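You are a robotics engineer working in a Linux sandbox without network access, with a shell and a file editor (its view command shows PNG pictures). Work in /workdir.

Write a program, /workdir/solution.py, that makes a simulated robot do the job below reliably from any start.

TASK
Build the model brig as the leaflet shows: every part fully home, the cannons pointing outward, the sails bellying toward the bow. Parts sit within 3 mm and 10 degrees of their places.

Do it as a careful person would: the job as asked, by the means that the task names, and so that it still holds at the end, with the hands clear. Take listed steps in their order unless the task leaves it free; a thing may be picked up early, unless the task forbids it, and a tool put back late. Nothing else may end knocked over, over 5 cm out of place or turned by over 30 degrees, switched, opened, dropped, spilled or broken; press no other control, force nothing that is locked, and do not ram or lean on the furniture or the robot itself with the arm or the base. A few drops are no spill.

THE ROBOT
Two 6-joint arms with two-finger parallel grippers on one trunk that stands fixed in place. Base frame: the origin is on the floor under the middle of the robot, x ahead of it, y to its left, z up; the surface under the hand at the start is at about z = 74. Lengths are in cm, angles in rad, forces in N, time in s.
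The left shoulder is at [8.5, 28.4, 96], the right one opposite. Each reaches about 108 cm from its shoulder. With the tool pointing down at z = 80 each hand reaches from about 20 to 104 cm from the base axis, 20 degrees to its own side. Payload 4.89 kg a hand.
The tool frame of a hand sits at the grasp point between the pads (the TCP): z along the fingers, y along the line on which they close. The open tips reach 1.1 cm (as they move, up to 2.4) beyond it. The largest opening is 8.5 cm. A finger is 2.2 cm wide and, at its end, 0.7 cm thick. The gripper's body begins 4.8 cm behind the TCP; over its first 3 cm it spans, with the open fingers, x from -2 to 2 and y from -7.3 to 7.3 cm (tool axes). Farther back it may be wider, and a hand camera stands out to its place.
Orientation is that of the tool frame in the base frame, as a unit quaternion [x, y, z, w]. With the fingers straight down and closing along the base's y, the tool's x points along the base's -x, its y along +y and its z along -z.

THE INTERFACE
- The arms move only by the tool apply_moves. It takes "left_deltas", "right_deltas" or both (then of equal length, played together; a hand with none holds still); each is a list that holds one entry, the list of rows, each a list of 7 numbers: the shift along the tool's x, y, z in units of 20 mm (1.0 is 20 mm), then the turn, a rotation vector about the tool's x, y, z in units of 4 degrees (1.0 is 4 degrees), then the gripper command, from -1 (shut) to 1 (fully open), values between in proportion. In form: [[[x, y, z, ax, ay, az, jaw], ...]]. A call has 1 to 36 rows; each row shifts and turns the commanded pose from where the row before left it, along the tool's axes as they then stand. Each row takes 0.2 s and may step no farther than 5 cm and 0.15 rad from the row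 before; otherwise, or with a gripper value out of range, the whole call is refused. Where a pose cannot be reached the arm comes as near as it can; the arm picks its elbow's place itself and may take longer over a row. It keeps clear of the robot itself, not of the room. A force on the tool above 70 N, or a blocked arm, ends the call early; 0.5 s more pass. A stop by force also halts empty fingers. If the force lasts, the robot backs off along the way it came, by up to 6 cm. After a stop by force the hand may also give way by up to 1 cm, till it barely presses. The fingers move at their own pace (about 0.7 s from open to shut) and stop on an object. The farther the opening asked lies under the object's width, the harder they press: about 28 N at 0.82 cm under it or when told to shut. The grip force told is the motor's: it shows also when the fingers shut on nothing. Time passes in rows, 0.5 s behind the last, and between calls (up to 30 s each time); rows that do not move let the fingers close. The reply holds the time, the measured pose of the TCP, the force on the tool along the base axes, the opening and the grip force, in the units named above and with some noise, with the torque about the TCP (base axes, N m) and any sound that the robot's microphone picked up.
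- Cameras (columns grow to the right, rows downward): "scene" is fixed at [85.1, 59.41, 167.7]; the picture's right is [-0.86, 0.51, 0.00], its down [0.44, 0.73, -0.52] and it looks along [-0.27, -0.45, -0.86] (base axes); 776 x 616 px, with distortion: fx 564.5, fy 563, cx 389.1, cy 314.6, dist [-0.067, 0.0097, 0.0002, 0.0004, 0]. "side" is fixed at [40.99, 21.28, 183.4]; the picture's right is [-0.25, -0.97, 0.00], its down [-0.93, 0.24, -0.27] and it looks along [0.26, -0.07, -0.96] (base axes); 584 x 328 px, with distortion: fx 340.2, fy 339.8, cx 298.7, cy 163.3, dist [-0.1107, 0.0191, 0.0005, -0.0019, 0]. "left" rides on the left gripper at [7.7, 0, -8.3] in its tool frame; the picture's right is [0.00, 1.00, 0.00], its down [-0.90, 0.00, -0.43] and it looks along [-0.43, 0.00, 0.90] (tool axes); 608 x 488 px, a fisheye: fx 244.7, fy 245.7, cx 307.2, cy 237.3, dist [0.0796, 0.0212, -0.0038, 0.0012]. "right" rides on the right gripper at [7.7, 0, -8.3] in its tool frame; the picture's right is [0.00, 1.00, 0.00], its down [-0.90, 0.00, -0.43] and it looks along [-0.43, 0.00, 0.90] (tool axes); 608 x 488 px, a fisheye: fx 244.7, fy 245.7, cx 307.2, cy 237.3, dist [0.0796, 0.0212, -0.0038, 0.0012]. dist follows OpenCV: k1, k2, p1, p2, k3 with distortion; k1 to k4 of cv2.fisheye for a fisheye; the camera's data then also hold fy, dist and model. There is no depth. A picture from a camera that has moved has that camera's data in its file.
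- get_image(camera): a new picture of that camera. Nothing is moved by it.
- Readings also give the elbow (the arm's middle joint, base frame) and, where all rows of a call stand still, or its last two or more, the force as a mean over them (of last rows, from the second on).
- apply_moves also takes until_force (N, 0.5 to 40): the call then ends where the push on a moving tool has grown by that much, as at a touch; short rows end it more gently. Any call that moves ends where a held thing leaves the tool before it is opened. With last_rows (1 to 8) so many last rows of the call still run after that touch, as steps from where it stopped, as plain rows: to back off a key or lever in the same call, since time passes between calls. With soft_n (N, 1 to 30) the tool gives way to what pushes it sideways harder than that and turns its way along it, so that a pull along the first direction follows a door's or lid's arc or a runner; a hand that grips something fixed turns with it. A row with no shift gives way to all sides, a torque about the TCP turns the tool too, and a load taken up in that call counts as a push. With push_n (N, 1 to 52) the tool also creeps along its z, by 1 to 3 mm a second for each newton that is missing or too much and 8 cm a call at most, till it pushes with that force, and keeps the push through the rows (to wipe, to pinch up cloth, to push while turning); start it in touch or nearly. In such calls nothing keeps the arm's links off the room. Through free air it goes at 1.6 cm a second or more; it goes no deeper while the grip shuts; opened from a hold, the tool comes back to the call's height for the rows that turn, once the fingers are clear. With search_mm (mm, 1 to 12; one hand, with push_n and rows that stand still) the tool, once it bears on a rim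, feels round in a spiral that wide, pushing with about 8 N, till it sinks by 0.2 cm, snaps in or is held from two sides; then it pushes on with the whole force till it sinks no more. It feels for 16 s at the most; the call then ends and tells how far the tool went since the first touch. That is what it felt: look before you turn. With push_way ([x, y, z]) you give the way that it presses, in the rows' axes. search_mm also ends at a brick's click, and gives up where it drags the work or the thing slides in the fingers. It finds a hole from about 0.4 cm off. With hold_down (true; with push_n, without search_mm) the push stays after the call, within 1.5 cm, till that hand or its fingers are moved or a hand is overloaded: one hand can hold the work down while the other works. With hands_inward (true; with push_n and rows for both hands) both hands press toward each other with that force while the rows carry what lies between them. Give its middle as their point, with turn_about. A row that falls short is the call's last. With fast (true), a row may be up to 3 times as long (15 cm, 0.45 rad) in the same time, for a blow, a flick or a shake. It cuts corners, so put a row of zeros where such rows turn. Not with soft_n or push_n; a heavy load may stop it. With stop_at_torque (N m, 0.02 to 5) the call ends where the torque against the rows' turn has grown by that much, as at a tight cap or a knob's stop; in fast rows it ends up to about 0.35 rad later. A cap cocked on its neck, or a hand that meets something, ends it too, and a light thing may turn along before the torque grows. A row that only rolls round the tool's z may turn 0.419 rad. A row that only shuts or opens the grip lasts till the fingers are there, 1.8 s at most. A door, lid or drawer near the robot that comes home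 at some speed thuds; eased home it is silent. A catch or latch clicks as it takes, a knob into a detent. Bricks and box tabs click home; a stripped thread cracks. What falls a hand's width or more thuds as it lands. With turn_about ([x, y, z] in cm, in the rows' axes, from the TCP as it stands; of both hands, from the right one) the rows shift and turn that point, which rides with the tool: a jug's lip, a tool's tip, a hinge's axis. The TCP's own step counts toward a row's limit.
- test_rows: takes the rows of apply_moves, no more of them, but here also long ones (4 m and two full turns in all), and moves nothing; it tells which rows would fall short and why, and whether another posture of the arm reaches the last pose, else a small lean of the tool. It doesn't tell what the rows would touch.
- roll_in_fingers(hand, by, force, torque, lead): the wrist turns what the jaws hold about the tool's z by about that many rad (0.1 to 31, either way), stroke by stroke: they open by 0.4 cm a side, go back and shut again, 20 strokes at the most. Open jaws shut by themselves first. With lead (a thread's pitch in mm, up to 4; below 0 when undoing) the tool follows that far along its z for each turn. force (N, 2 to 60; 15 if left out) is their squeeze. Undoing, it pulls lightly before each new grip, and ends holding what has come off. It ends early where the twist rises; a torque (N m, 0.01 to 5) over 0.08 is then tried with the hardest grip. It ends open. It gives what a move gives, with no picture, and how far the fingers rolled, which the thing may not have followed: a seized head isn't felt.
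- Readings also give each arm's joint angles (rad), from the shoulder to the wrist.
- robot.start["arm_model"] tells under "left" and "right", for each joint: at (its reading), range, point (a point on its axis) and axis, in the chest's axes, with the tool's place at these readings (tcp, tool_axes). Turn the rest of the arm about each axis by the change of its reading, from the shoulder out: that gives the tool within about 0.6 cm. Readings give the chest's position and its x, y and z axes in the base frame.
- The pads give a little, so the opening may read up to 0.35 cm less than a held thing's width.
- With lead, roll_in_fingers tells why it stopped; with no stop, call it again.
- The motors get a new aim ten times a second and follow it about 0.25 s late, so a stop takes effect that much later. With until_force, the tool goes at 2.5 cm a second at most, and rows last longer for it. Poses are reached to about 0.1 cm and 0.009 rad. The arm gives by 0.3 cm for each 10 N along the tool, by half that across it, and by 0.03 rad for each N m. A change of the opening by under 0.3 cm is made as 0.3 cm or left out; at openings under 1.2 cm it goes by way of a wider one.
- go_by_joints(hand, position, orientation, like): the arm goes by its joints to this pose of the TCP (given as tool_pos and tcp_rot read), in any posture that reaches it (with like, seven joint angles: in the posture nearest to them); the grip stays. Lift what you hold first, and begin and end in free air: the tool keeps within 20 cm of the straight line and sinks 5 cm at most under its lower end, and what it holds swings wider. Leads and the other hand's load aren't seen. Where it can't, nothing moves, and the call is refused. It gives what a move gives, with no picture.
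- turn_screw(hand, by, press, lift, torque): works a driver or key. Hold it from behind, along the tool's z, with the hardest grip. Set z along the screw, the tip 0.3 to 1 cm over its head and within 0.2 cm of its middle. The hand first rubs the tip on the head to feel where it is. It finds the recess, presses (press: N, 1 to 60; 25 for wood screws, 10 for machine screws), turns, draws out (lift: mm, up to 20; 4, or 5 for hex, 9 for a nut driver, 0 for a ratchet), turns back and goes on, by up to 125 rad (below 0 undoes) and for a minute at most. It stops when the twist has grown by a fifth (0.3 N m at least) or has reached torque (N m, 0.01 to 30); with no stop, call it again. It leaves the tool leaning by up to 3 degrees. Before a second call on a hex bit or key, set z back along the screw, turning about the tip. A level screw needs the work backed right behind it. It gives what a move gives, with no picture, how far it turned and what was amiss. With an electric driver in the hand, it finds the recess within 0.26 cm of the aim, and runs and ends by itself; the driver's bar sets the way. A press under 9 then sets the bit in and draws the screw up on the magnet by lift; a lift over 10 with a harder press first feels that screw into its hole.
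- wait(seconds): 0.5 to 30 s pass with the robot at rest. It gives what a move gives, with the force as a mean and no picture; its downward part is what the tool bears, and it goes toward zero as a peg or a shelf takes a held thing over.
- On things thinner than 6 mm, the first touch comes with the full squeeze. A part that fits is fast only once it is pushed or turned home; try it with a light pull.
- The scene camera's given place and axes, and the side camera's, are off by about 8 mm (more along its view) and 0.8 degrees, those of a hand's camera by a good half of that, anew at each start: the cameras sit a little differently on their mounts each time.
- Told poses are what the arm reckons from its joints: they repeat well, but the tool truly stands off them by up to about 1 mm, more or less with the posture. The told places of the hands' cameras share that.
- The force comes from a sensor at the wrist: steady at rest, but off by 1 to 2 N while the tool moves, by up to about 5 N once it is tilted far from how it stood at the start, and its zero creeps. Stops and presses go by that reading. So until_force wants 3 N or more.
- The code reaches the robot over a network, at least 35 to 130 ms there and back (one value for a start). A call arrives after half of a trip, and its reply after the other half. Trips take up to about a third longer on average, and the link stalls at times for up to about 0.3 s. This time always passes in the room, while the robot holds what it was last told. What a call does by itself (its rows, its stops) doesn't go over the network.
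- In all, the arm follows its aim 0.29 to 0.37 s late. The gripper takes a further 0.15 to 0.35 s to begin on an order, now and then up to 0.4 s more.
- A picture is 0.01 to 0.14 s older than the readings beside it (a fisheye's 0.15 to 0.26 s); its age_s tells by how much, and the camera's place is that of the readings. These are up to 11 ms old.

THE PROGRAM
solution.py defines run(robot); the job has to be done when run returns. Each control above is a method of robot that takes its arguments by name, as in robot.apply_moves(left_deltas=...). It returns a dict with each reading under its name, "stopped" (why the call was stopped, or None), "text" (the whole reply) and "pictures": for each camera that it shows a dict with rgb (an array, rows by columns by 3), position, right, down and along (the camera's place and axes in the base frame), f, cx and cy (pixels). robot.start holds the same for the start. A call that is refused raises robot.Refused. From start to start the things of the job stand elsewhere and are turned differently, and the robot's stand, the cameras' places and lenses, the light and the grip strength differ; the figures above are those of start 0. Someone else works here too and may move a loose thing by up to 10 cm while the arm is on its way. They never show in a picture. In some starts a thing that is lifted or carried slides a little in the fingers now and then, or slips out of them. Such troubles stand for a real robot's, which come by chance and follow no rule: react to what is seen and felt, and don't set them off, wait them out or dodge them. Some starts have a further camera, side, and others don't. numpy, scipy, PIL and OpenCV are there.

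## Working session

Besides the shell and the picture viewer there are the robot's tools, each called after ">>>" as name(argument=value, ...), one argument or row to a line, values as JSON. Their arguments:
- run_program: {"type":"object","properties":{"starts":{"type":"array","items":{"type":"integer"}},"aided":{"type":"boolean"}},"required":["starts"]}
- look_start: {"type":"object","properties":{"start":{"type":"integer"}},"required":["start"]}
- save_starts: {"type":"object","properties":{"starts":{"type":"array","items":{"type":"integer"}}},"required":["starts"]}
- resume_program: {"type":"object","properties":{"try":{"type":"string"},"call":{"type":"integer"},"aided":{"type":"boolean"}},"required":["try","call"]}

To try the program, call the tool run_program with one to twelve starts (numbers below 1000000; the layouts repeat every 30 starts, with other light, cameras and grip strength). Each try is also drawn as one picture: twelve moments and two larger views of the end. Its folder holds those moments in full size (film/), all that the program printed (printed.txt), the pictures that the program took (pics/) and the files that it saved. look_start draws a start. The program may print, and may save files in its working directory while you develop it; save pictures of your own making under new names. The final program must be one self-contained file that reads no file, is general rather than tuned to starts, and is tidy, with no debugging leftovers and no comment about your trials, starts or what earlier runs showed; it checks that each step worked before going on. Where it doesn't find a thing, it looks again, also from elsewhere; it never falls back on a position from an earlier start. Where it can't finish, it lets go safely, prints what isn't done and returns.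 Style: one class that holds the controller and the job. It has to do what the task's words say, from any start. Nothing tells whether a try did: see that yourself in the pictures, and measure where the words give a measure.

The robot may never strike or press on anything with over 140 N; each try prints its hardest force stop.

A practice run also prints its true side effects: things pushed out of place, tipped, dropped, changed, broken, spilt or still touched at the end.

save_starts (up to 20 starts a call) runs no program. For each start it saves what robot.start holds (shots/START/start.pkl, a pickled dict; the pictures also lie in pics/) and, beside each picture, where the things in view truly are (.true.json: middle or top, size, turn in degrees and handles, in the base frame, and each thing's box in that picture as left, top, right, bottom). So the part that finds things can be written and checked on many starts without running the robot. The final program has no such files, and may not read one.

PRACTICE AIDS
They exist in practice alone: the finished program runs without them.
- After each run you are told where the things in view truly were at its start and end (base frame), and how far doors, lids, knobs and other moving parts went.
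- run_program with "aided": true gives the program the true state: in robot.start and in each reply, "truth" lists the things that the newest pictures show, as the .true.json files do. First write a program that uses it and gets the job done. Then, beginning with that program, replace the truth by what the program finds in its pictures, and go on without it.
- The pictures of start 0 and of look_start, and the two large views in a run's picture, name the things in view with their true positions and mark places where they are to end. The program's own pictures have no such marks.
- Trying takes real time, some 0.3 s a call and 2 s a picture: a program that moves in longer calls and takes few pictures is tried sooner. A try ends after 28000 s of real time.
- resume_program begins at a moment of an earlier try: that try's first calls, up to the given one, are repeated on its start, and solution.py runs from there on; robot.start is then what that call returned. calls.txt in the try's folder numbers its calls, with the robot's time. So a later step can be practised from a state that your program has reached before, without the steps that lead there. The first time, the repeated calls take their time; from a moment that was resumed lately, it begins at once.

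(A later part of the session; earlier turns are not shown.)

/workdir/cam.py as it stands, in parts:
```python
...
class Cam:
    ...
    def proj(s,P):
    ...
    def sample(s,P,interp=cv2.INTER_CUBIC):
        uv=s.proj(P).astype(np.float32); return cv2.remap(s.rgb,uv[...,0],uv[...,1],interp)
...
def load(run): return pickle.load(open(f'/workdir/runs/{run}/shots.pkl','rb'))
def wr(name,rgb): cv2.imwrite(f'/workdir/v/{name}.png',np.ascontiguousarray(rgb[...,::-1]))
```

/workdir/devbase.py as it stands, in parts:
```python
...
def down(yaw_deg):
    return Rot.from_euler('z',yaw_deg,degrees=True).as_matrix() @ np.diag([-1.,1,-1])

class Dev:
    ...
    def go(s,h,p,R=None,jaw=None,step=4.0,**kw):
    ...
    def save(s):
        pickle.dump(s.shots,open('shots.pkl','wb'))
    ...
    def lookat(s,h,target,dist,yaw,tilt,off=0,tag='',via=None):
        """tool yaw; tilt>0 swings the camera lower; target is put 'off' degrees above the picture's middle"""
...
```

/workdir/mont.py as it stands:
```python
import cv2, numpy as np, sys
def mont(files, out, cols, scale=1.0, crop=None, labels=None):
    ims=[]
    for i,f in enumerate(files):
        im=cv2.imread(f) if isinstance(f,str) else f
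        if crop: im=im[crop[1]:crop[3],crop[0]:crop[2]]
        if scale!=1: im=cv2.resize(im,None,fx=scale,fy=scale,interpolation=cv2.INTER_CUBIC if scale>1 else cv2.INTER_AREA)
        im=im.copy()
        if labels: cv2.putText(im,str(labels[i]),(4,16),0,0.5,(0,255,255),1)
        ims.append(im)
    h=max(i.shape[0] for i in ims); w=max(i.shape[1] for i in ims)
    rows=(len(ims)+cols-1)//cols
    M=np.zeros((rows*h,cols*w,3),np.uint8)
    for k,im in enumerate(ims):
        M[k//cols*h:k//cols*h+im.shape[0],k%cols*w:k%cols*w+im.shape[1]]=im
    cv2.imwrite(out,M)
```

>>> run_program(
  starts=[0,10,3],
  aided=true,
)

```text
start 0: the program ran to its end; ended at 82 s after 63 calls; force stops 0; side effects: none; picture: runs/006_start0/film.png
truly, at the start (base frame, cm): ship cannon middle [70.0, 51.7, 76.1], turned 135.0 degrees; ship cannon middle [51.2, 6.3, 76.1], turned 43.0 degrees; ship cannon middle [57.2, 8.3, 76.1], turned -139.0 degrees; ship cannon middle [55.7, 14.4, 76.1], turned -81.0 degrees; deck house middle [55.4, -9.2, 76.7], turned 99.0 degrees; ship boat middle [58.7, 1.5, 76.0], turned 12.0 degrees; ship helm middle [48.9, 1.1, 76.8], turned 16.0 degrees; thick mast middle [76.0, -22.0, 80.9], turned -90.0 degrees; wide sail middle [73.0, 46.2, 78.9], turned -90.0 degrees; topmast middle [81.9, -14.5, 79.5], turned 167.0 degrees; narrow sail middle [57.0, 46.2, 79.1], turned -90.0 degrees; pennant middle [54.8, -16.3, 76.8], turned 10.0 degrees; thick mast middle [76.0, -29.0, 80.9], turned -90.0 degrees; wide sail middle [73.0, 38.7, 78.9], turned -90.0 degrees; topmast middle [48.6, -16.5, 79.5], turned 10.0 degrees; narrow sail middle [57.0, 38.7, 79.1], turned -90.0 degrees
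truly, at the end (base frame, cm): ship cannon middle [70.0, 51.7, 76.1], turned 135.0 degrees; ship cannon middle [51.2, 6.3, 76.1], turned 43.0 degrees; ship cannon middle [57.2, 8.3, 76.1], turned -139.0 degrees; ship cannon middle [55.7, 14.4, 76.1], turned -81.0 degrees; deck house middle [55.4, -9.2, 76.7], turned 99.0 degrees; ship boat middle [58.7, 1.5, 76.0], turned 12.0 degrees; ship helm middle [48.9, 1.1, 76.8], turned 16.0 degrees; thick mast middle [76.0, -22.0, 80.9], turned -90.0 degrees; wide sail middle [73.0, 46.2, 78.9], turned -90.0 degrees; topmast middle [81.9, -14.5, 79.5], turned 167.0 degrees; narrow sail middle [57.0, 46.2, 79.1], turned -90.0 degrees; pennant middle [54.8, -16.3, 76.8], turned 10.0 degrees; thick mast middle [76.0, -29.0, 80.9], turned -90.0 degrees; wide sail middle [73.0, 38.7, 78.9], turned -90.0 degrees; topmast middle [48.6, -16.5, 79.5], turned 10.0 degrees; narrow sail middle [57.0, 38.7, 79.1], turned -90.0 degrees
2.   88.46] err [ 0.05 -0.09 -0.07] [-0.0046  0.0029 -0.0032] F [-0.2, -0.4, 1.1] w 8.53 stop None clk 25.7 real 2.4 []
shot 6 left hull real 1.2
go left [70.92  5.4  91.67] err [-0.05  0.05 -0.03] [-0.      0.001  -0.0041] F [0.3, 0.3, 0.0] w 8.53 stop None clk 29.4 real 1.9 []
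shot 7 left hull real 1.3
go left [68.25 13.97 91.2 ] err [-0.03  0.02 -0.06] [-0.0047  0.0042 -0.0017] F [-0.1, 0.2, 0.4] w 8.53 stop None clk 32.9 real 1.6 []
shot 8 left hull real 1.1
go left [70.   11.96 93.55] err [0.   0.04 0.06] [ 0.008  -0.0016 -0.0012] F [0.5, -0.1, 0.3] w 8.53 stop None clk 35.8 real 1.3 []
shot 9 left hull real 1.5
go left [ 50  45 112] err [-0.16 -0.05 -0.21] [-0.008 -0.002  0.006] F [0.3, 0.0, 0.1] w 8.53 stop None clk 40.1 real 2.3 []
go right [75.97 12.   97.98] err [-3.02 -5.54  1.38] [ 0.0042 -0.0272  0.0015] F [-1.5, -0.3, 0.1] w 8.53 stop None clk 45.1 real 3.8 []
shot 10 right hull real 1.7
go right [73.73 20.   90.23] err [-0.43 -4.71  2.86] [0.002 0.07  0.002] F [-0.4, -0.2, 0.3] w 8.53 stop None clk 47.8 real 1.1 []
shot 11 right hull real 1.2
go right [71.47  4.   90.92] err [0.03 0.12 0.05] [ 0.0003  0.0032 -0.002 ] F [1.0, 0.5, -0.1] w 8.53 stop None clk 51.5 real 1.6 []
shot 12 right hull real 1.3
go right [71.75 15.03 91.2 ] err [0.03 0.01 0.01] [-0.0017 -0.001  -0.0017] F [0.0, 0.4, -0.1] w 8.53 stop None clk 56.0 real 1.6 []
shot 13 right hull real 1.4
go right [69.08 18.6  91.67] err [-0.1   0.04  0.04] [-0.     -0.0057  0.    ] F [-0.6, 0.0, -0.5] w 8.53 stop None clk 59.5 real 1.6 []
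shot 14 right hull real 1.2
go right [70.   11.76 89.98] err [-0.01 -0.02  0.04] [0.0038 0.003  0.001 ] F [1.0, 0.5, 0.5] w 8.53 stop None clk 62.4 real 1.2 []
shot 15 right hull real 1.2
go right [76.32 12.   88.46] err [-5.08 -0.36  1.11] [ 0.0616 -0.0581  1.2477] F [0.5, 0.6, 0.4] w 8.53 stop None clk 65.0 real 0.9 []
shot 16 right hull real 1.1
go right [70.92  5.4  91.67] err [-0.02  0.06  0.05] [-0.001  -0.001  -0.0067] F [1.0, 0.8, 0.0] w 8.53 stop None clk 70.3 real 2.9 []
shot 17 right hull real 1.0
go right [68.25 13.97 91.2 ] err [-0.03 -0.07 -0.  ] [-0.0062 -0.0013  0.0045] F [0.5, -0.2, 0.0] w 8.53 stop None clk 73.8 real 1.6 []
shot 18 right hull real 1.3
go right [70.   11.96 93.55] err [-0.05  0.06 -0.08] [ 0.005  -0.0025 -0.0082] F [0.6, 0.6, -0.4] w 8.53 stop None clk 76.7 real 1.2 []
shot 19 right hull real 1.2
go right [ 50 -45 112] err [ 0.31 -0.05  0.17] [0.004 0.004 0.006] F [-0.3, 0.6, -0.3] w 8.53 stop None clk 81.8 real 2.8 []

start 10: the program ran to its end; ended at 80 s after 63 calls; force stops 0; side effects: none; picture: runs/006_start10/film.png
truly, at the start (base frame, cm): ship cannon middle [43.6, 53.7, 76.1], turned 136.0 degrees; ship cannon middle [37.8, 23.5, 76.1], turned -43.0 degrees; ship cannon middle [45.7, 20.0, 76.1], turned -88.0 degrees; ship cannon middle [50.9, 8.2, 76.1], turned 43.0 degrees; deck house middle [40.3, -1.1, 76.7], turned 30.0 degrees; ship boat middle [48.8, 1.8, 76.0], turned 84.0 degrees; ship helm middle [38.5, -7.4, 76.8], turned 117.0 degrees; thick mast middle [66.0, -22.0, 80.9], turned -90.0 degrees; wide sail middle [63.0, 46.2, 78.9], turned -90.0 degrees; topmast middle [43.9, -27.2, 79.5], turned -125.0 degrees; narrow sail middle [47.0, 46.2, 79.1], turned -90.0 degrees;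 pennant middle [72.5, -18.8, 76.8], turned 48.0 degrees; thick mast middle [66.0, -29.0, 80.9], turned -90.0 degrees; wide sail middle [63.0, 38.7, 78.9], turned -90.0 degrees; topmast middle [61.1, -23.8, 79.5], turned 108.0 degrees; narrow sail middle [47.0, 38.7, 79.1], turned -90.0 degrees
truly, at the end (base frame, cm): ship cannon middle [43.6, 53.7, 76.1], turned 136.0 degrees; ship cannon middle [37.8, 23.5, 76.1], turned -43.0 degrees; ship cannon middle [45.7, 20.0, 76.1], turned -88.0 degrees; ship cannon middle [50.9, 8.2, 76.1], turned 43.0 degrees; deck house middle [40.3, -1.1, 76.7], turned 30.0 degrees; ship boat middle [48.8, 1.8, 76.0], turned 84.0 degrees; ship helm middle [38.5, -7.4, 76.8], turned 117.0 degrees; thick mast middle [66.0, -22.0, 80.9], turned -90.0 degrees; wide sail middle [63.0, 46.2, 78.9], turned -90.0 degrees; topmast middle [43.9, -27.2, 79.5], turned -125.0 degrees; narrow sail middle [47.0, 46.2, 79.1], turned -90.0 degrees; pennant middle [72.5, -18.8, 76.8], turned 48.0 degrees; thick mast middle [66.0, -29.0, 80.9], turned -90.0 degrees; wide sail middle [63.0, 38.7, 78.9], turned -90.0 degrees; topmast middle [61.1, -23.8, 79.5], turned 108.0 degrees; narrow sail middle [47.0, 38.7, 79.1], turned -90.0 degrees
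  88.46] err [-0.   -0.03  0.01] [-0.0007  0.0026 -0.0039] F [-0.3, 1.4, 0.4] w 8.52 stop None clk 24.9 real 2.2 []
shot 6 left hull real 1.0
go left [60.92  5.4  91.67] err [-0.06 -0.02 -0.04] [ 0.003  -0.0054 -0.0018] F [0.0, 0.3, 0.7] w 8.52 stop None clk 28.6 real 1.8 []
shot 7 left hull real 1.2
go left [58.25 13.97 91.2 ] err [ 0.08 -0.04 -0.01] [ 0.0055 -0.0015 -0.0044] F [-0.5, 0.2, 0.9] w 8.52 stop None clk 32.2 real 1.7 []
shot 8 left hull real 1.3
go left [60.   11.96 93.55] err [-0.01  0.07  0.07] [0.0024 0.0016 0.0012] F [-0.1, 0.2, 0.5] w 8.52 stop None clk 35.2 real 1.3 []
shot 9 left hull real 1.2
go left [ 50  45 112] err [-0.03  0.04 -0.23] [-0.008 -0.004  0.   ] F [-0.8, 0.3, -0.2] w 8.52 stop None clk 39.6 real 2.1 []
go right [65.97 12.   97.98] err [-0.3   0.1  -0.07] [-0.0054  0.0011  0.0048] F [-0.3, -0.6, 0.4] w 8.52 stop None clk 44.0 real 3.6 []
shot 10 right hull real 1.7
go right [63.73 20.   90.23] err [0.02 0.04 0.07] [0.004 0.002 0.   ] F [0.3, 0.2, 0.4] w 8.52 stop None clk 46.7 real 1.1 []
shot 11 right hull real 1.2
go right [61.47  4.   90.92] err [-0.08 -0.1   0.07] [ 0.0005 -0.0011 -0.004 ] F [0.6, 0.4, 0.0] w 8.52 stop None clk 49.7 real 1.3 []
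shot 12 right hull real 1.5
go right [61.75 15.03 91.2 ] err [-0.04  0.01 -0.  ] [-0.0003  0.0045  0.    ] F [0.1, -0.5, 0.1] w 8.52 stop None clk 53.3 real 1.7 []
shot 13 right hull real 1.2
go right [59.08 18.6  91.67] err [ 0.01  0.05 -0.07] [ 0.0032 -0.0009  0.0047] F [0.6, -0.2, 0.3] w 8.52 stop None clk 56.9 real 1.7 []
shot 14 right hull real 1.3
go right [60.   11.76 89.98] err [ 0.   -0.01  0.09] [-0.0006 -0.0003  0.0086] F [-0.4, 0.8, -0.2] w 8.52 stop None clk 59.9 real 1.3 []
shot 15 right hull real 1.0
go right [66.32 12.   88.46] err [ 0.04 -0.05 -0.03] [-0.007  -0.0013 -0.0049] F [-0.7, -0.4, 0.6] w 8.52 stop None clk 64.2 real 2.2 []
shot 16 right hull real 1.1
go right [60.92  5.4  91.67] err [-0.01 -0.07 -0.01] [ 0.0071  0.0017 -0.0011] F [0.2, 0.6, 0.0] w 8.52 stop None clk 68.0 real 1.9 []
shot 17 right hull real 1.3
go right [58.25 13.97 91.2 ] err [ 0.05  0.08 -0.04] [-0.0037  0.0025 -0.0072] F [0.2, -0.1, 0.5] w 8.52 stop None clk 71.6 real 1.7 []
shot 18 right hull real 1.3
go right [60.   11.96 93.55] err [ 0.02  0.04 -0.02] [-0.002 -0.    -0.   ] F [-0.3, 0.3, -0.7] w 8.52 stop None clk 74.6 real 1.3 []
shot 19 right hull real 1.2
go right [ 50 -45 112] err [0.16 0.04 0.15] [ 0.002 -0.008  0.006] F [0.3, 0.0, 0.3] w 8.52 stop None clk 79.8 real 2.8 []

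start 3: the program ran to its end; ended at 72 s after 63 calls; force stops 0; side effects: none; picture: runs/006_start3/film.png
truly, at the start (base frame, cm): ship cannon middle [57.1, 25.8, 75.3], turned 89.0 degrees; ship cannon middle [61.2, 11.1, 76.1], turned -80.0 degrees; ship cannon middle [65.7, 20.0, 76.1], turned -88.0 degrees; ship cannon middle [71.8, 13.1, 76.1], turned -2.0 degrees; deck house middle [59.3, 3.2, 76.7], turned -114.0 degrees; ship boat middle [71.4, 5.9, 76.0], turned -72.0 degrees; ship helm middle [69.7, -6.7, 76.8], turned -98.0 degrees; thick mast middle [86.0, -22.0, 80.9], turned -90.0 degrees; wide sail middle [83.0, 46.2, 78.9], turned -90.0 degrees; topmast middle [61.3, -22.6, 79.5], turned 127.0 degrees; narrow sail middle [67.0, 46.2, 79.1], turned -90.0 degrees; pennant middle [67.4, -32.5, 76.8], turned -89.0 degrees; thick mast middle [86.0, -29.0, 80.9], turned -90.0 degrees; wide sail middle [83.0, 38.7, 78.9], turned -90.0 degrees; topmast middle [74.3, -32.9, 79.5], turned -80.0 degrees; narrow sail middle [67.0, 38.7, 79.1], turned -90.0 degrees
truly, at the end (base frame, cm): ship cannon middle [57.1, 25.8, 75.3], turned 89.0 degrees; ship cannon middle [61.2, 11.1, 76.1], turned -80.0 degrees; ship cannon middle [65.7, 20.0, 76.1], turned -88.0 degrees; ship cannon middle [71.8, 13.1, 76.1], turned -2.0 degrees; deck house middle [59.3, 3.2, 76.7], turned -114.0 degrees; ship boat middle [71.4, 5.9, 76.0], turned -72.0 degrees; ship helm middle [69.7, -6.7, 76.8], turned -98.0 degrees; thick mast middle [86.0, -22.0, 80.9], turned -90.0 degrees; wide sail middle [83.0, 46.2, 78.9], turned -90.0 degrees; topmast middle [61.3, -22.6, 79.5], turned 127.0 degrees; narrow sail middle [67.0, 46.2, 79.1], turned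 -90.0 degrees; pennant middle [67.4, -32.5, 76.8], turned -89.0 degrees; thick mast middle [86.0, -29.0, 80.9], turned -90.0 degrees; wide sail middle [83.0, 38.7, 78.9], turned -90.0 degrees; topmast middle [74.3, -32.9, 79.5], turned -80.0 degrees; narrow sail middle [67.0, 38.7, 79.1], turned -90.0 degrees
0.12  0.28] [ 0.0175 -0.0192  0.3892] F [1.3, 0.1, -1.4] w 8.51 stop None clk 24.9 real 2.0 []
shot 6 left hull real 0.9
go left [80.92  5.4  91.67] err [-0.06  0.06  0.02] [ 0.0021 -0.0023  0.0024] F [0.0, 0.4, 0.3] w 8.51 stop None clk 28.8 real 2.0 []
shot 7 left hull real 1.3
go left [78.25 13.97 91.2 ] err [ 0.07  0.03 -0.01] [-0.0109  0.0029 -0.0027] F [-0.2, -0.6, 0.0] w 8.51 stop None clk 32.1 real 1.6 []
shot 8 left hull real 1.1
go left [80.   11.96 93.55] err [0.05 0.01 0.02] [0.0024 0.0016 0.0012] F [0.2, -0.1, -0.1] w 8.51 stop None clk 34.8 real 1.2 []
shot 9 left hull real 1.4
go left [ 50  45 112] err [-0.04  0.08 -0.07] [-0.006 -0.006  0.   ] F [-0.1, -0.2, -0.4] w 8.51 stop None clk 39.1 real 2.6 []
go right [85.97 12.   97.98] err [ -8.91 -12.3    2.94] [ 0.0042 -0.0615  0.0015] F [0.1, -0.4, -0.3] w 8.51 stop None clk 42.9 real 2.6 []
shot 10 right hull real 1.2
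go right [83.73 20.   90.23] err [ -6.47 -19.55  10.16] [0.004  0.1904 0.002 ] F [-0.3, -0.7, 0.2] w 8.51 stop None clk 44.8 real 0.7 []
shot 11 right hull real 1.0
go right [81.47  4.   90.92] err [-0.02  0.    0.09] [-0.004  -0.0011 -0.0005] F [0.1, 0.9, 0.0] w 8.51 stop None clk 47.5 real 1.1 []
shot 12 right hull real 1.6
go right [81.75 15.03 91.2 ] err [-0.19 -3.38 -0.17] [ 0.0462 -0.0801 -0.3224] F [0.8, 0.7, -0.8] w 8.51 stop None clk 50.4 real 1.3 []
shot 13 right hull real 1.2
go right [79.08 18.6  91.67] err [ 1.5  -5.08 -0.52] [-0.0687 -0.0133 -0.9539] F [0.5, -0.1, -0.2] w 8.51 stop None clk 52.9 real 1.1 []
shot 14 right hull real 1.6
go right [80.   11.76 89.98] err [0.53 1.66 1.09] [ 0.3505 -0.0935 -0.4139] F [0.2, 0.0, 0.1] w 8.51 stop None clk 54.8 real 0.7 []
shot 15 right hull real 1.1
go right [86.32 12.   88.46] err [-5.85  1.34  2.62] [ 0.2391 -0.4052  1.123 ] F [0.5, 1.0, 0.0] w 8.51 stop None clk 56.6 real 0.7 []
shot 16 right hull real 1.1
go right [80.92  5.4  91.67] err [-0.    0.02 -0.04] [0.0072 0.0062 0.0003] F [0.0, 0.7, -0.5] w 8.51 stop None clk 61.5 real 2.6 []
shot 17 right hull real 1.3
go right [78.25 13.97 91.2 ] err [ 1.11 -4.39  0.12] [-0.0866 -0.0079  0.5247] F [-0.2, 0.2, 0.0] w 8.51 stop None clk 64.2 real 1.2 []
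shot 18 right hull real 1.2
go right [80.   11.96 93.55] err [-0.68 -2.41 -2.21] [ 1.741e-01 -3.140e-02 -1.000e-04] F [0.4, -0.4, -0.2] w 8.51 stop None clk 66.2 real 0.7 []
shot 19 right hull real 1.7
go right [ 50 -45 112] err [ 0.07 -0.06  0.07] [ 0.006 -0.006  0.002] F [0.2, 0.5, 0.0] w 8.51 stop None clk 71.5 real 2.9 []
```

```bash
cd /workdir; ls -l --time-style=full-iso runs/*/solution.py runs/*/shots.pkl | tail -12
```

```text
-rw-r--r-- 1 agent agent  9191408 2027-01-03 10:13:21.117992471 +0000 runs/004_start0/shots.pkl
-rw-r--r-- 1 agent agent     3359 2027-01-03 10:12:56.212515652 +0000 runs/004_start0/solution.py
-rw-r--r-- 1 agent agent  8034768 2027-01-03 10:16:24.257999165 +0000 runs/005_start0/shots.pkl
-rw-r--r-- 1 agent agent     3689 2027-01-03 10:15:22.783896305 +0000 runs/005_start0/solution.py
-rw-r--r-- 1 agent agent 17944582 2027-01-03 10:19:38.762006274 +0000 runs/006_start0/shots.pkl
-rw-r--r-- 1 agent agent     3871 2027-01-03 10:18:13.290516182 +0000 runs/006_start0/solution.py
-rw-r--r-- 1 agent agent 17944626 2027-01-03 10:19:38.654006270 +0000 runs/006_start10/shots.pkl
-rw-r--r-- 1 agent agent     3871 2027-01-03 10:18:14.949096593 +0000 runs/006_start10/solution.py
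-rw-r--r-- 1 agent agent 17944568 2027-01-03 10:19:31.574006011 +0000 runs/006_start3/shots.pkl
-rw-r--r-- 1 agent agent     3871 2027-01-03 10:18:12.395190336 +0000 runs/006_start3/solution.py
```

```bash
cd /workdir; python3 -c "
from cam import *
from mont import *
ims=[]
for r,ii in (('006_start0',[1,3]),('006_start10',[1,14]),('006_start3',[5,12])):
    S=load(r)
    ims+=[S[i]['rgb'][20:340,40:570,::-1] for i in ii]
mont(ims,'v/m1.png',2,1.75)
"
```

```text
(no output)
```

View /workdir/v/m1.png

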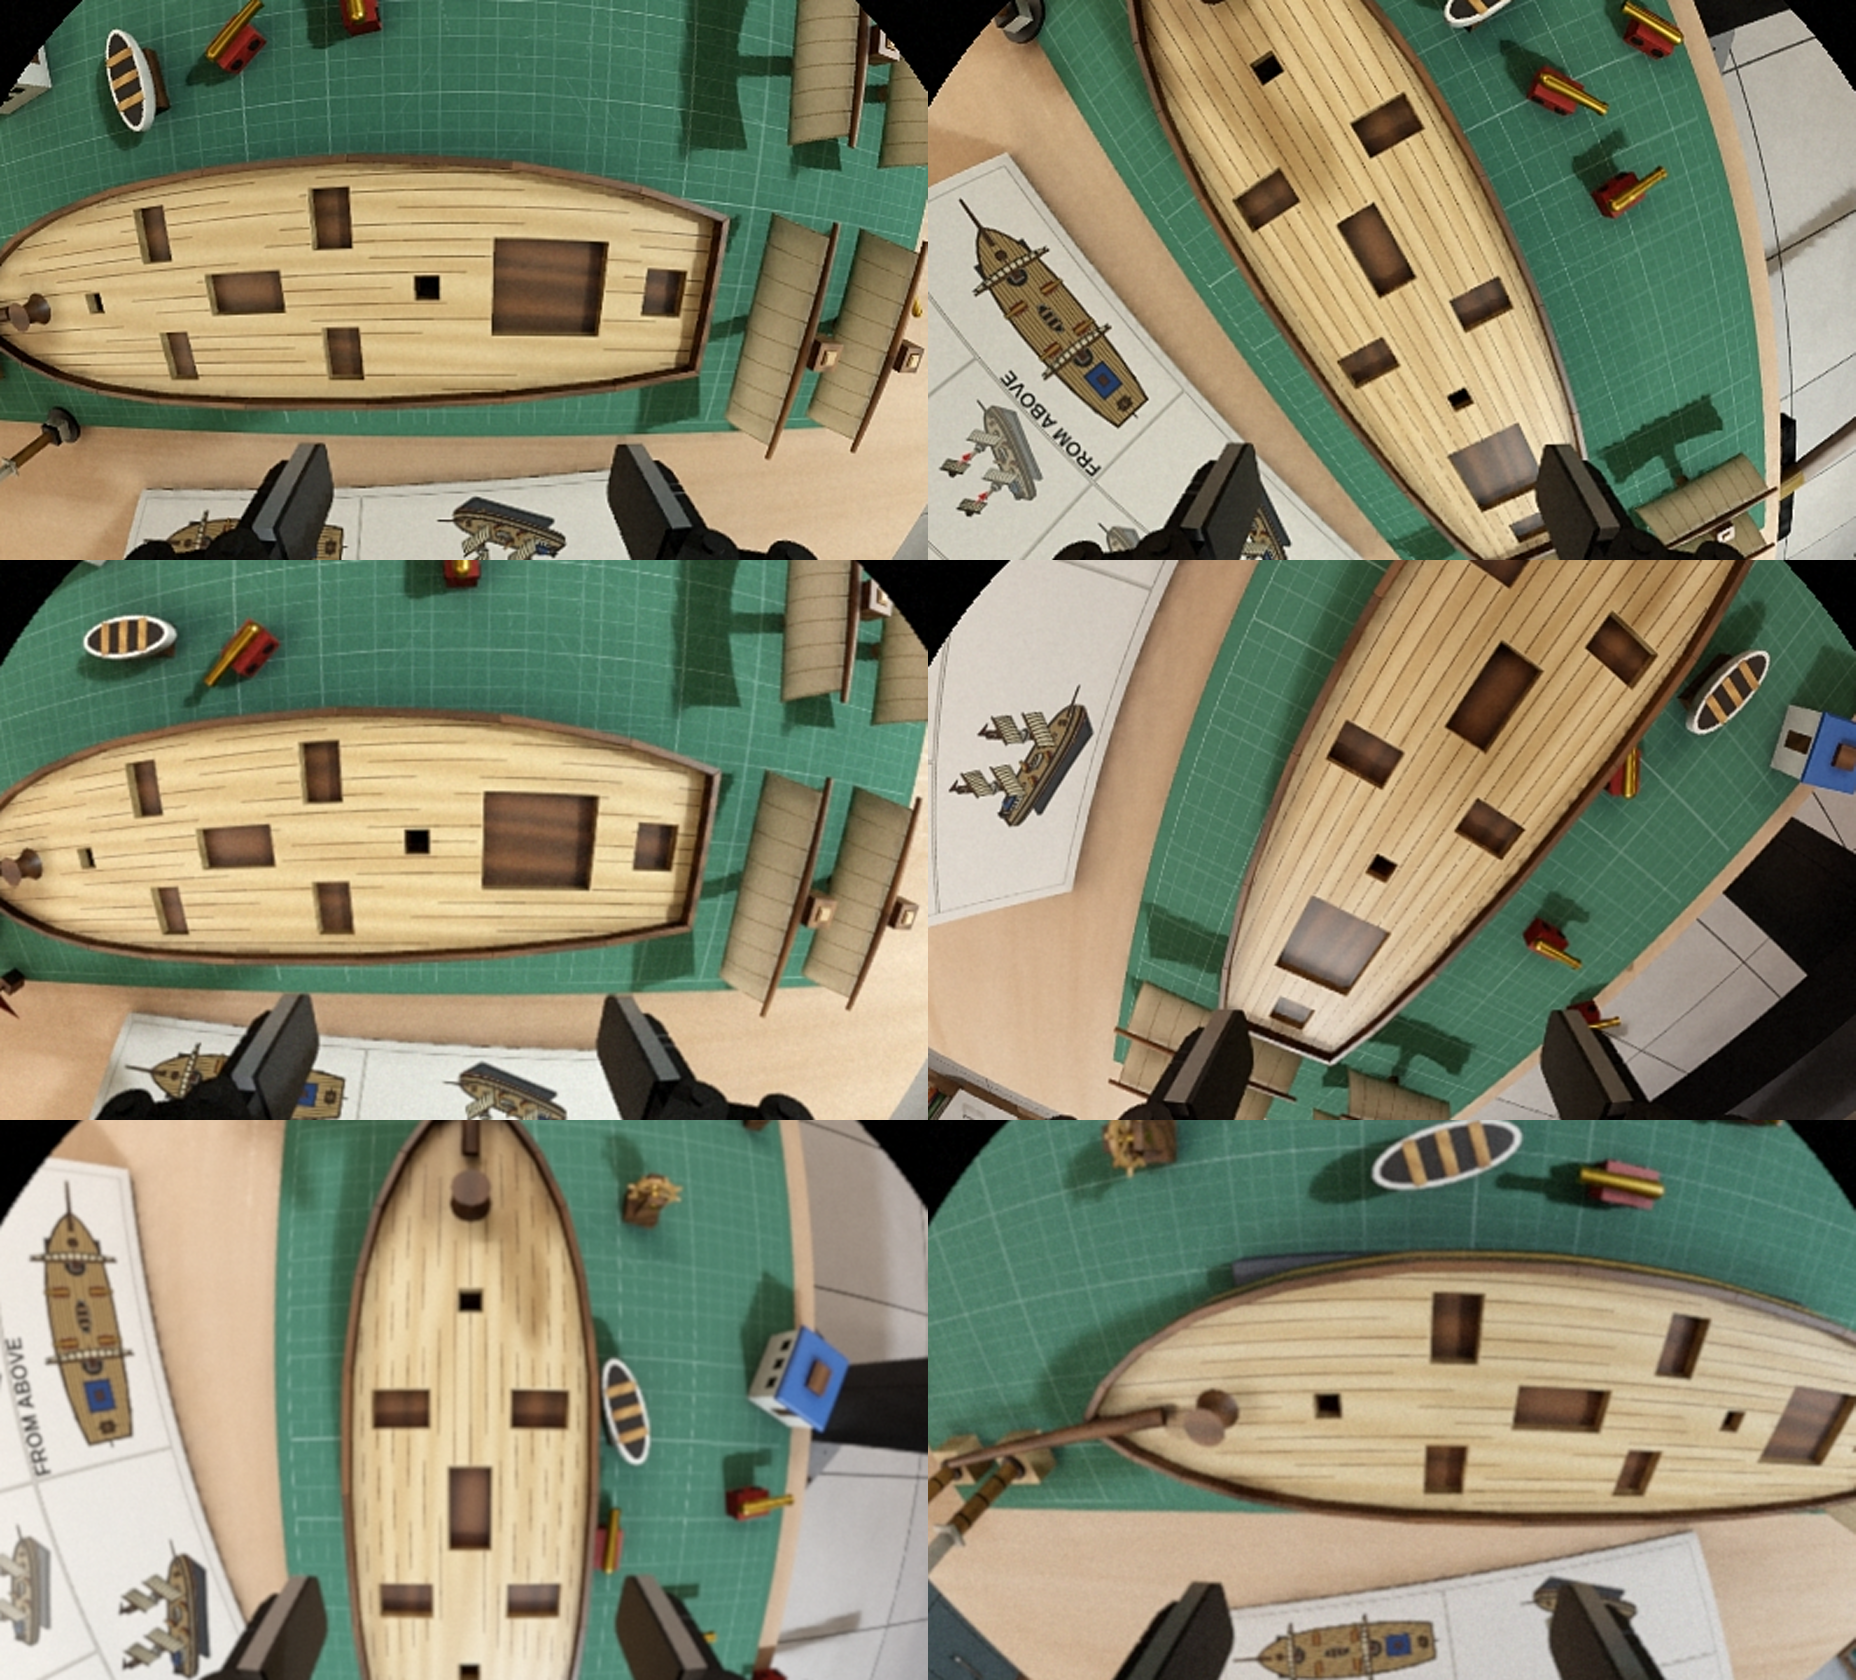

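```bash
cd /workdir; cat > deckfit.py <<'E'
from cam import *
from scipy.optimize import least_squares
from scipy.ndimage import map_coordinates
# hull frame: x to bow; rects (cx,cy,sx,sy)
def rim_samples(rects,step=0.3):
    P=[];N=[];I=[]
    for k,(cx,cy,sx,sy) in enumerate(rects):
        for ax,(c,s,c2,s2) in enumerate(((cx,sx,cy,sy),(cy,sy,cx,sx))):
            n=max(2,int((s2-0.4)/step)+1) if False else 7
            for sg in (-1,1):
                for t in np.linspace(-1,1,n)*(s2/2-0.22):
                    p=[0,0,0];nn=[0,0,0];p[ax]=c+sg*s/2;p[1-ax]=c2+t;nn[ax]=sg;P.append(p);N.append(nn);I.append(k)
    return np.array(P),np.array(N,float),np.array(I)
def Rz(a): return Rot.from_euler('z',a).as_matrix()
def lin(rgb): return (rgb/255.)**2.2
if __name__=='__main__':
    S=load('006_start0'); c=Cam(S[1])
    ys,xs=np.mgrid[63:77:0.025,34:-8:-0.025]
    im=c.sample(np.stack([ys,xs,np.full_like(xs,82.)],-1)).copy()
    c=Cam(S[2]); im2=c.sample(np.stack([ys,xs,np.full_like(xs,82.)],-1)).copy()
    wr('m1',np.vstack([im,im2]))
E
python3 deckfit.py
```

```text
(no output)
```

View /workdir/v/m1.png

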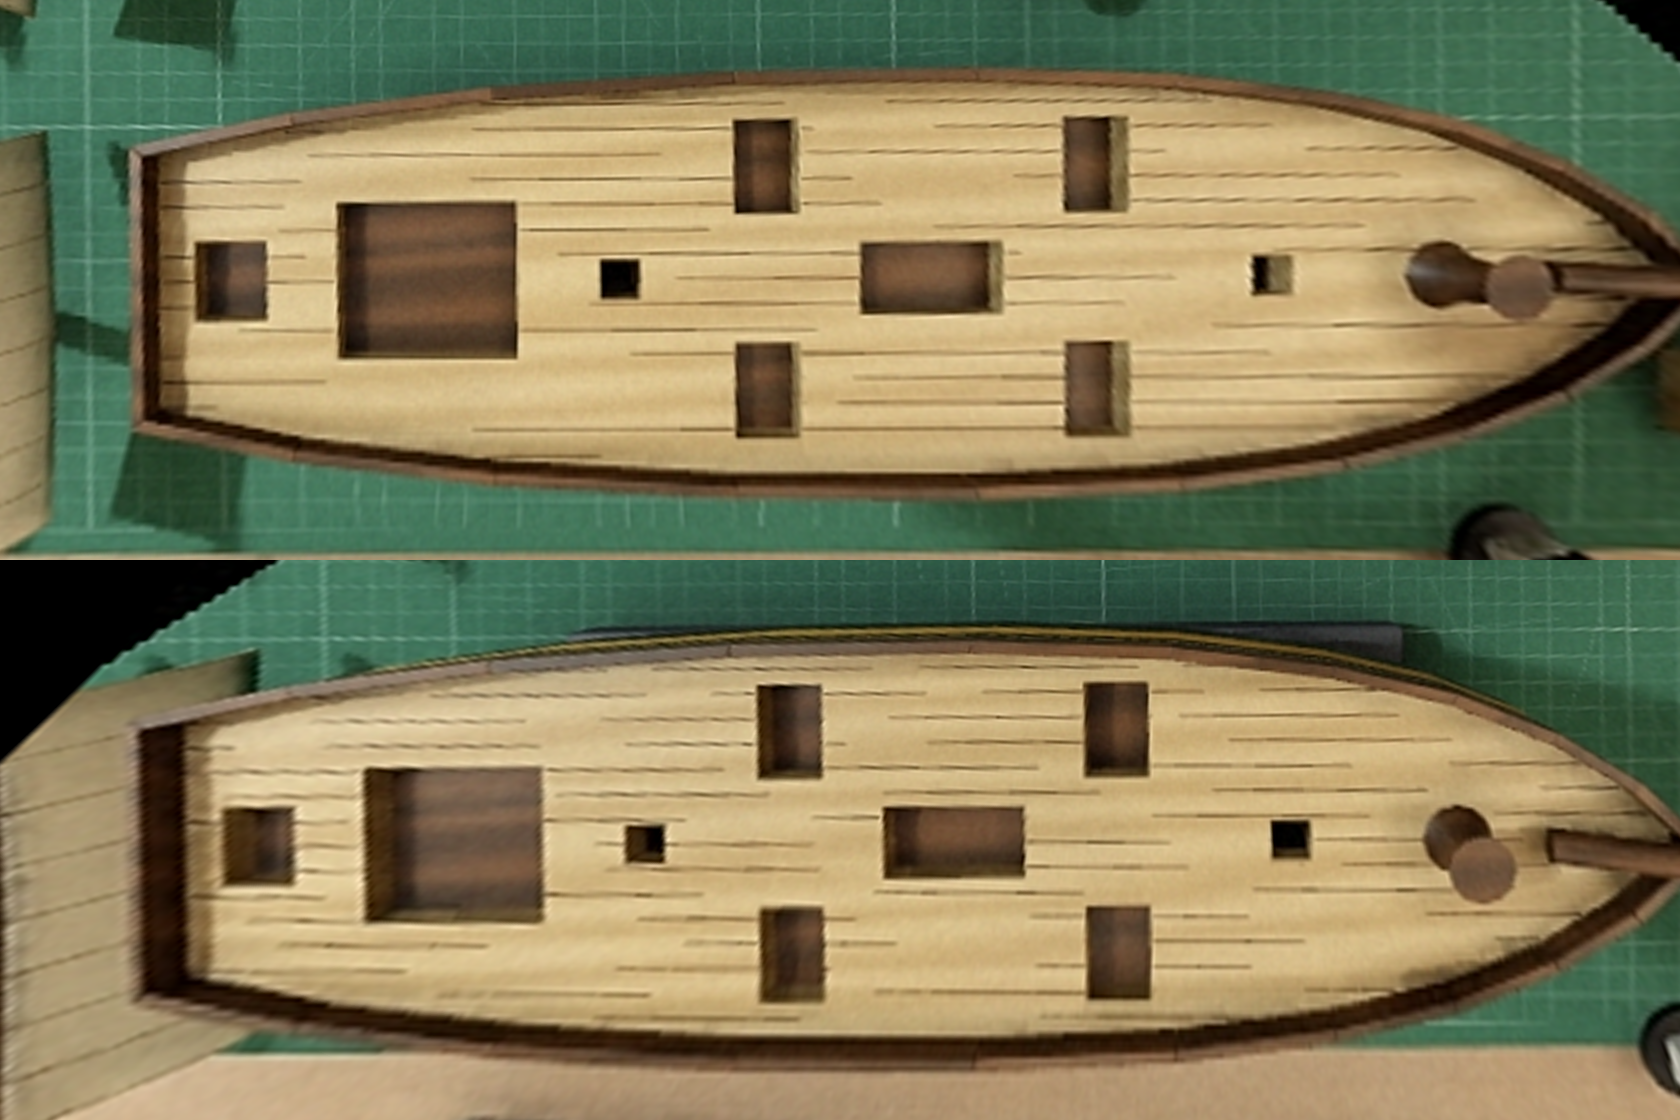

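```bash
cd /workdir; cat > deckfit2.py <<'E'
from deckfit import *
px=[(196,267,241,321),(338,517,202,358),(600,640,259,298),(735,799,119,213),(735,799,342,436),(861,1002,241,313),(1064,1129,119,213),(1064,1129,342,436),(1252,1293,259,298)]
rects=np.array([((a+b)/2-880,-((c+d)/2-278),b-a,d-c) for a,b,c,d in px])/40*1.04
rects[:,1]=np.round(rects[:,1],1)
runs=['006_start0','006_start10','006_start3']
H=np.array([[70,12,81.5,-np.pi/2],[60,12,81.5,-np.pi/2],[80,12,81.5,-np.pi/2]])
V=[]
for k,r in enumerate(runs):
    for s in load(r):
        c=Cam(s); c.k_=k; c.j=2*k+(s['cam']=='right'); c.g=cv2.GaussianBlur(s['rgb'].astype(np.float32).mean(2),(0,0),0.6); V.append(c)
C=np.zeros((6,6)); D=np.zeros((len(V),6))
def world(P,h): return P@Rz(h[3]).T+h[:3]
def measure(c,rects,h,w):
    P,N,I=rim_samples(rects); W=world(P,h); Nw=N@Rz(h[3]).T; T=np.cross([0,0,1],Nw)
    uv=c.proj(W); t=c.proj(W+0.01*T)-uv; t/=np.linalg.norm(t,axis=1)[:,None]; n=np.c_[-t[:,1],t[:,0]]
    n*=np.sign(((c.proj(W+0.01*Nw)-uv)*n).sum(1))[:,None]
    s=np.arange(-w-1,w+1.01,0.25); q=uv[:,None]+s[None,:,None]*n[:,None]
    pr=map_coordinates(c.g,[q[...,1],q[...,0]],order=3 if w<3 else 1,mode='nearest')
    g=(pr[:,4:]-pr[:,:-4]); s=s[2:-2]
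    near=((c.p-W)*Nw).sum(1)>0
    k=g[:,1:-1].argmax(1)+1; r=np.arange(len(k)); a,b,cc=g[r,k-1],g[r,k],g[r,k+1]
    o=s[k]+0.25*np.clip(0.5*(a-cc)/(a-2*b+cc-1e-9),-1,1)
    ok=(b>8)&(k>1)&(k<len(s)-2)&(uv[:,1]>8)&(uv[:,1]<480)&(np.hypot(*(uv-c.c).T)<290)&((uv[:,1]<265)|((abs(uv[:,0]-305)<75)&(uv[:,1]<390)))&(np.linalg.norm(W-c.p,axis=1)<27)
    if w>2.5: ok&=near
    return np.where(ok)[0],(uv+o[:,None]*n)[ok],n[ok]
def unpack(x):
    return x[:36].reshape(9,4),x[36:48].reshape(3,4),x[48:84].reshape(6,6)
x=np.r_[rects.ravel(),H.ravel(),C.ravel()]; x0=x.copy()
for it,w in enumerate([12,12,8,5,3,2,2,1.5,1.5]):
    rects,H,C=unpack(x)
    M=[]
    for c in V: c.set(C[c.j]); M.append(measure(c,rects,H[c.k_],w))
    def res(x,split=False):
        rects,H,C=unpack(x); P=rim_samples(rects)[0]; out=[]
        for c,(i,uv,n) in zip(V,M):
            c.set(C[c.j]); out.append(((c.proj(world(P[i],H[c.k_]))-uv)*n).sum(1))
        if split: return out
        return np.concatenate(out+[(x-x0)[:36]*(100 if it<3 else 0.5),(C/np.array([.5,.5,.5,.01,.01,.01])).ravel()])
    x=least_squares(res,x,loss='soft_l1',f_scale=0.5,max_nfev=8,x_scale='jac').x
    r=np.concatenate(res(x,True)); print(w,len(r),np.median(abs(r)))
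np.set_printoptions(precision=3,suppress=True,linewidth=150)
rects,H,C=unpack(x); print(rects); print(H[:,:3],np.degrees(H[:,3])); print(C[:,:3]); print(np.degrees(C[:,3:]))
print(np.array([np.median(abs(r)) for r in res(x,True)]).reshape(6,10))
pickle.dump((rects,H,C),open('deckfit.pkl','wb'))
# per view residual translation
P=rim_samples(rects)[0]
for c,(i,uv,n) in list(zip(V,M))[:40]:
    f=lambda d:((c.proj(world(P[i],H[c.k_])+d[:3])-uv)*n).sum(1)
    o=least_squares(f,np.zeros(3),loss='soft_l1',f_scale=0.3); print(c.j,len(i),o.x,np.median(abs(o.fun)).round(2))
E
time python3 deckfit2.py
```

```text
12 4762 1.2791472624719473
12 5001 0.45763212038554574
8 5025 0.23449907017038948
5 5069 0.22687204470261502
3 5071 0.22292499812456862
2 11811 0.2296437751360171
2 11836 0.2305666951555206
1.5 11854 0.22873884471155773
1.5 11854 0.2285655304279307
[[-16.801  -0.027   1.856   2.058]
 [-11.704  -0.026   4.634   4.06 ]
 [ -6.723  -0.019   0.978   0.969]
 [ -2.909   2.879   1.648   2.445]
 [ -2.908  -2.919   1.646   2.437]
 [  1.332  -0.021   3.63    1.841]
 [  5.582   2.88    1.635   2.449]
 [  5.581  -2.924   1.626   2.442]
 [ 10.089  -0.022   0.98    0.988]]
[[70.04  11.568 82.129]
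 [60.057 11.562 82.23 ]
 [79.999 11.602 82.129]] [-89.991 -90.02  -90.001]
[[-0.289  0.198 -0.728]
 [-0.247 -0.465  0.15 ]
 [ 0.083  0.492 -0.576]
 [-0.287  0.164 -0.086]
 [-0.129 -0.091 -0.041]
 [ 0.045  0.079  1.176]]
[[-0.091  0.489 -0.242]
 [-0.392 -0.094 -0.322]
 [-0.008  0.617 -0.404]
 [-0.494  0.551 -0.255]
 [-0.323 -0.164  0.144]
 [ 0.169 -0.133 -0.32 ]]
[[0.218 0.217 0.205 0.214 0.179 0.262 0.208 0.307 0.219 0.25 ]
 [0.24  0.196 0.191 0.153 0.244 0.286 0.163 0.188 0.251 0.233]
 [0.269 0.244 0.249 0.187 0.575 0.277 0.174 0.223 0.348 0.535]
 [0.214 0.265 0.229 0.296 0.458 0.261 0.298 0.337 0.489 0.395]
 [0.316 0.143 0.202 0.169 0.187 0.286 0.225 0.203 0.264 0.171]
 [  nan   nan 0.136 0.242 0.163 0.127 0.132 0.135 0.171 0.197]]
0 68 [-0.027 -0.021 -0.141] 0.12
0 249 [-0.004  0.02   0.023] 0.17
0 213 [-0.016  0.007  0.011] 0.19
0 221 [-0.016  0.026 -0.034] 0.15
0 217 [-0.01   0.001 -0.022] 0.16
0 213 [-0.031  0.007  0.012] 0.17
0 246 [-0.002 -0.015  0.02 ] 0.21
0 204 [-0.034 -0.011  0.013] 0.17
0 204 [-0.024 -0.013 -0.   ] 0.14
0 189 [-0.022  0.015 -0.012] 0.12
1 31 [ 0.012 -0.03  -0.539] 0.08
1 251 [-0.002 -0.012  0.019] 0.15
1 217 [0.006 0.011 0.013] 0.11
1 217 [ 0.     0.017 -0.029] 0.12
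1 214 [ 0.018 -0.01  -0.012] 0.11
1 211 [ 0.028 -0.016 -0.006] 0.16
1 200 [0.021 0.003 0.003] 0.12
1 201 [ 0.003 -0.017  0.02 ] 0.12
1 195 [ 0.03   0.01  -0.006] 0.12
1 213 [0.023 0.008 0.023] 0.15
2 99 [-0.052  0.007 -0.081] 0.14
2 250 [-0.017  0.03   0.004] 0.12
2 214 [-0.03   0.011  0.008] 0.11
2 226 [-0.003  0.038 -0.039] 0.08
2 214 [-0.036  0.052  0.006] 0.11
2 210 [ 0.005  0.051 -0.016] 0.12
2 245 [-0.006  0.008 -0.015] 0.16
2 200 [-0.016  0.015  0.016] 0.11
2 216 [-0.034  0.02   0.007] 0.07
2 192 [-0.049  0.039 -0.009] 0.14
3 166 [-0.004 -0.053 -0.039] 0.1
3 248 [ 0.029 -0.003 -0.018] 0.21
3 214 [-0.018 -0.02   0.044] 0.2
3 223 [ 0.016 -0.033 -0.001] 0.17
3 213 [ 0.026 -0.05   0.009] 0.17
3 215 [ 0.003 -0.048  0.042] 0.2
3 249 [ 0.005 -0.04   0.028] 0.19
3 202 [ 0.036 -0.014 -0.002] 0.18
3 198 [ 0.046 -0.028 -0.024] 0.15
3 204 [ 0.03  -0.034  0.022] 0.22
numpy/_core/fromnumeric.py:3860: RuntimeWarning: Mean of empty slice.
  return _methods._mean(a, axis=axis, dtype=dtype,
numpy/_core/_methods.py:144: RuntimeWarning: invalid value encountered in scalar divide
  ret = ret.dtype.type(ret / rcount)

real	0m16.057s
user	0m22.648s
sys	0m0.224s
```

```bash
cd /workdir; cat >> devbase.py <<'E'
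import builtins
_log=open('log.txt','w')
def print(*a): builtins.print(*a,file=_log,flush=True)
E
cat devbase.py > solution.py; cat >> solution.py <<'E'
def run(robot):
    d=Dev(robot)
    d.go('right',[45,-45,112],down(0))
    def orbit(h,tag,c,views):
        for yaw,tilt,dist in views:
            d.lookat(h,np.array(c,float),dist,yaw,tilt,off=25,tag=tag,via=96)
    orbit('left','cannon',[55.7,14.4,76.1],[(-90,30,13),(-45,50,12),(9,60,11),(99,0,14)])
    orbit('left','helm',[48.9,1.1,76.8],[(60,45,12),(16,60,11),(-40,50,12),(-74,55,12),(-130,30,13),(-74,0,14)])
    orbit('left','boat',[58.7,1.5,76],[(-78,45,13),(-20,25,15),(-78,0,14)])
    orbit('left','nsail',[57,46.2,80],[(-90,60,13),(-45,45,14),(0,60,14),(0,0,14),(45,30,15)])
    orbit('left','wsail',[73,46.2,80],[(0,0,14),(-90,50,13),(-135,30,15)])
    orbit('left','wsail',[73,38.7,80],[(90,20,14)])
    d.go('left',[60,40,105],down(0))
    d.go('left',[50,45,112],down(0))
    orbit('right','house',[55.4,-9.2,76.7],[(9,55,13),(-40,40,14),(-81,35,14),(9,0,15)])
    orbit('right','pennant',[54.8,-21,76.8],[(0,0,14),(90,55,12),(135,40,12),(45,50,12)])
    orbit('right','topmast',[48.6,-16.5,79.5],[(10,60,13),(55,55,13),(100,60,13),(10,10,16)])
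    orbit('right','mast',[76,-29,82],[(0,60,14),(45,55,14),(90,50,14),(45,10,18)])
    d.go('right',[60,-30,105],down(0))
    d.save()
E
```

```text
(no output)
```

>>> run_program(
  starts=[0],
)

```text
start 0: the program ran to its end; ended at 250 s after 194 calls; force stops 0; side effects: none; picture: runs/007_start0/film.png
truly, at the start (base frame, cm): ship cannon middle [70.0, 51.7, 76.1], turned 135.0 degrees; ship cannon middle [51.2, 6.3, 76.1], turned 43.0 degrees; ship cannon middle [57.2, 8.3, 76.1], turned -139.0 degrees; ship cannon middle [55.7, 14.4, 76.1], turned -81.0 degrees; deck house middle [55.4, -9.2, 76.7], turned 99.0 degrees; ship boat middle [58.7, 1.5, 76.0], turned 12.0 degrees; ship helm middle [48.9, 1.1, 76.8], turned 16.0 degrees; thick mast middle [76.0, -22.0, 80.9], turned -90.0 degrees; wide sail middle [73.0, 46.2, 78.9], turned -90.0 degrees; topmast middle [81.9, -14.5, 79.5], turned 167.0 degrees; narrow sail middle [57.0, 46.2, 79.1], turned -90.0 degrees; pennant middle [54.8, -16.3, 76.8], turned 10.0 degrees; thick mast middle [76.0, -29.0, 80.9], turned -90.0 degrees; wide sail middle [73.0, 38.7, 78.9], turned -90.0 degrees; topmast middle [48.6, -16.5, 79.5], turned 10.0 degrees; narrow sail middle [57.0, 38.7, 79.1], turned -90.0 degrees
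truly, at the end (base frame, cm): ship cannon middle [70.0, 51.7, 76.1], turned 135.0 degrees; ship cannon middle [51.2, 6.3, 76.1], turned 43.0 degrees; ship cannon middle [57.2, 8.3, 76.1], turned -139.0 degrees; ship cannon middle [55.7, 14.4, 76.1], turned -81.0 degrees; deck house middle [55.4, -9.2, 76.7], turned 99.0 degrees; ship boat middle [58.7, 1.5, 76.0], turned 12.0 degrees; ship helm middle [48.9, 1.1, 76.8], turned 16.0 degrees; thick mast middle [76.0, -22.0, 80.9], turned -90.0 degrees; wide sail middle [73.0, 46.2, 78.9], turned -90.0 degrees; topmast middle [81.9, -14.5, 79.5], turned 167.0 degrees; narrow sail middle [57.0, 46.2, 79.1], turned -90.0 degrees; pennant middle [54.8, -16.3, 76.8], turned 10.0 degrees; thick mast middle [76.0, -29.0, 80.9], turned -90.0 degrees; wide sail middle [73.0, 38.7, 78.9], turned -90.0 degrees; topmast middle [48.6, -16.5, 79.5], turned 10.0 degrees; narrow sail middle [57.0, 38.7, 79.1], turned -90.0 degrees
```

```bash
cd /workdir; grep -v "stop None" runs/007_start0/log.txt | grep -v ^shot | cut -c1-250; python3 -c "
from cam import *
from mont import *
S=load('007_start0')
ims=[cv2.rotate(s['rgb'][30:230,204:404,::-1],cv2.ROTATE_180) for s in S]
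mont(ims[:13],'v/m1.png',5,1.9,labels=range(50))
ims=[cv2.rotate(s['rgb'][0:280,144:464,::-1],cv2.ROTATE_180) for s in S]
mont(ims[13:22],'v/m2.png',3,1.9,labels=range(13,50))
mont(ims[22:],'v/m3.png',4,1.5,labels=range(22,50))
"
```

```text
(no output)
```

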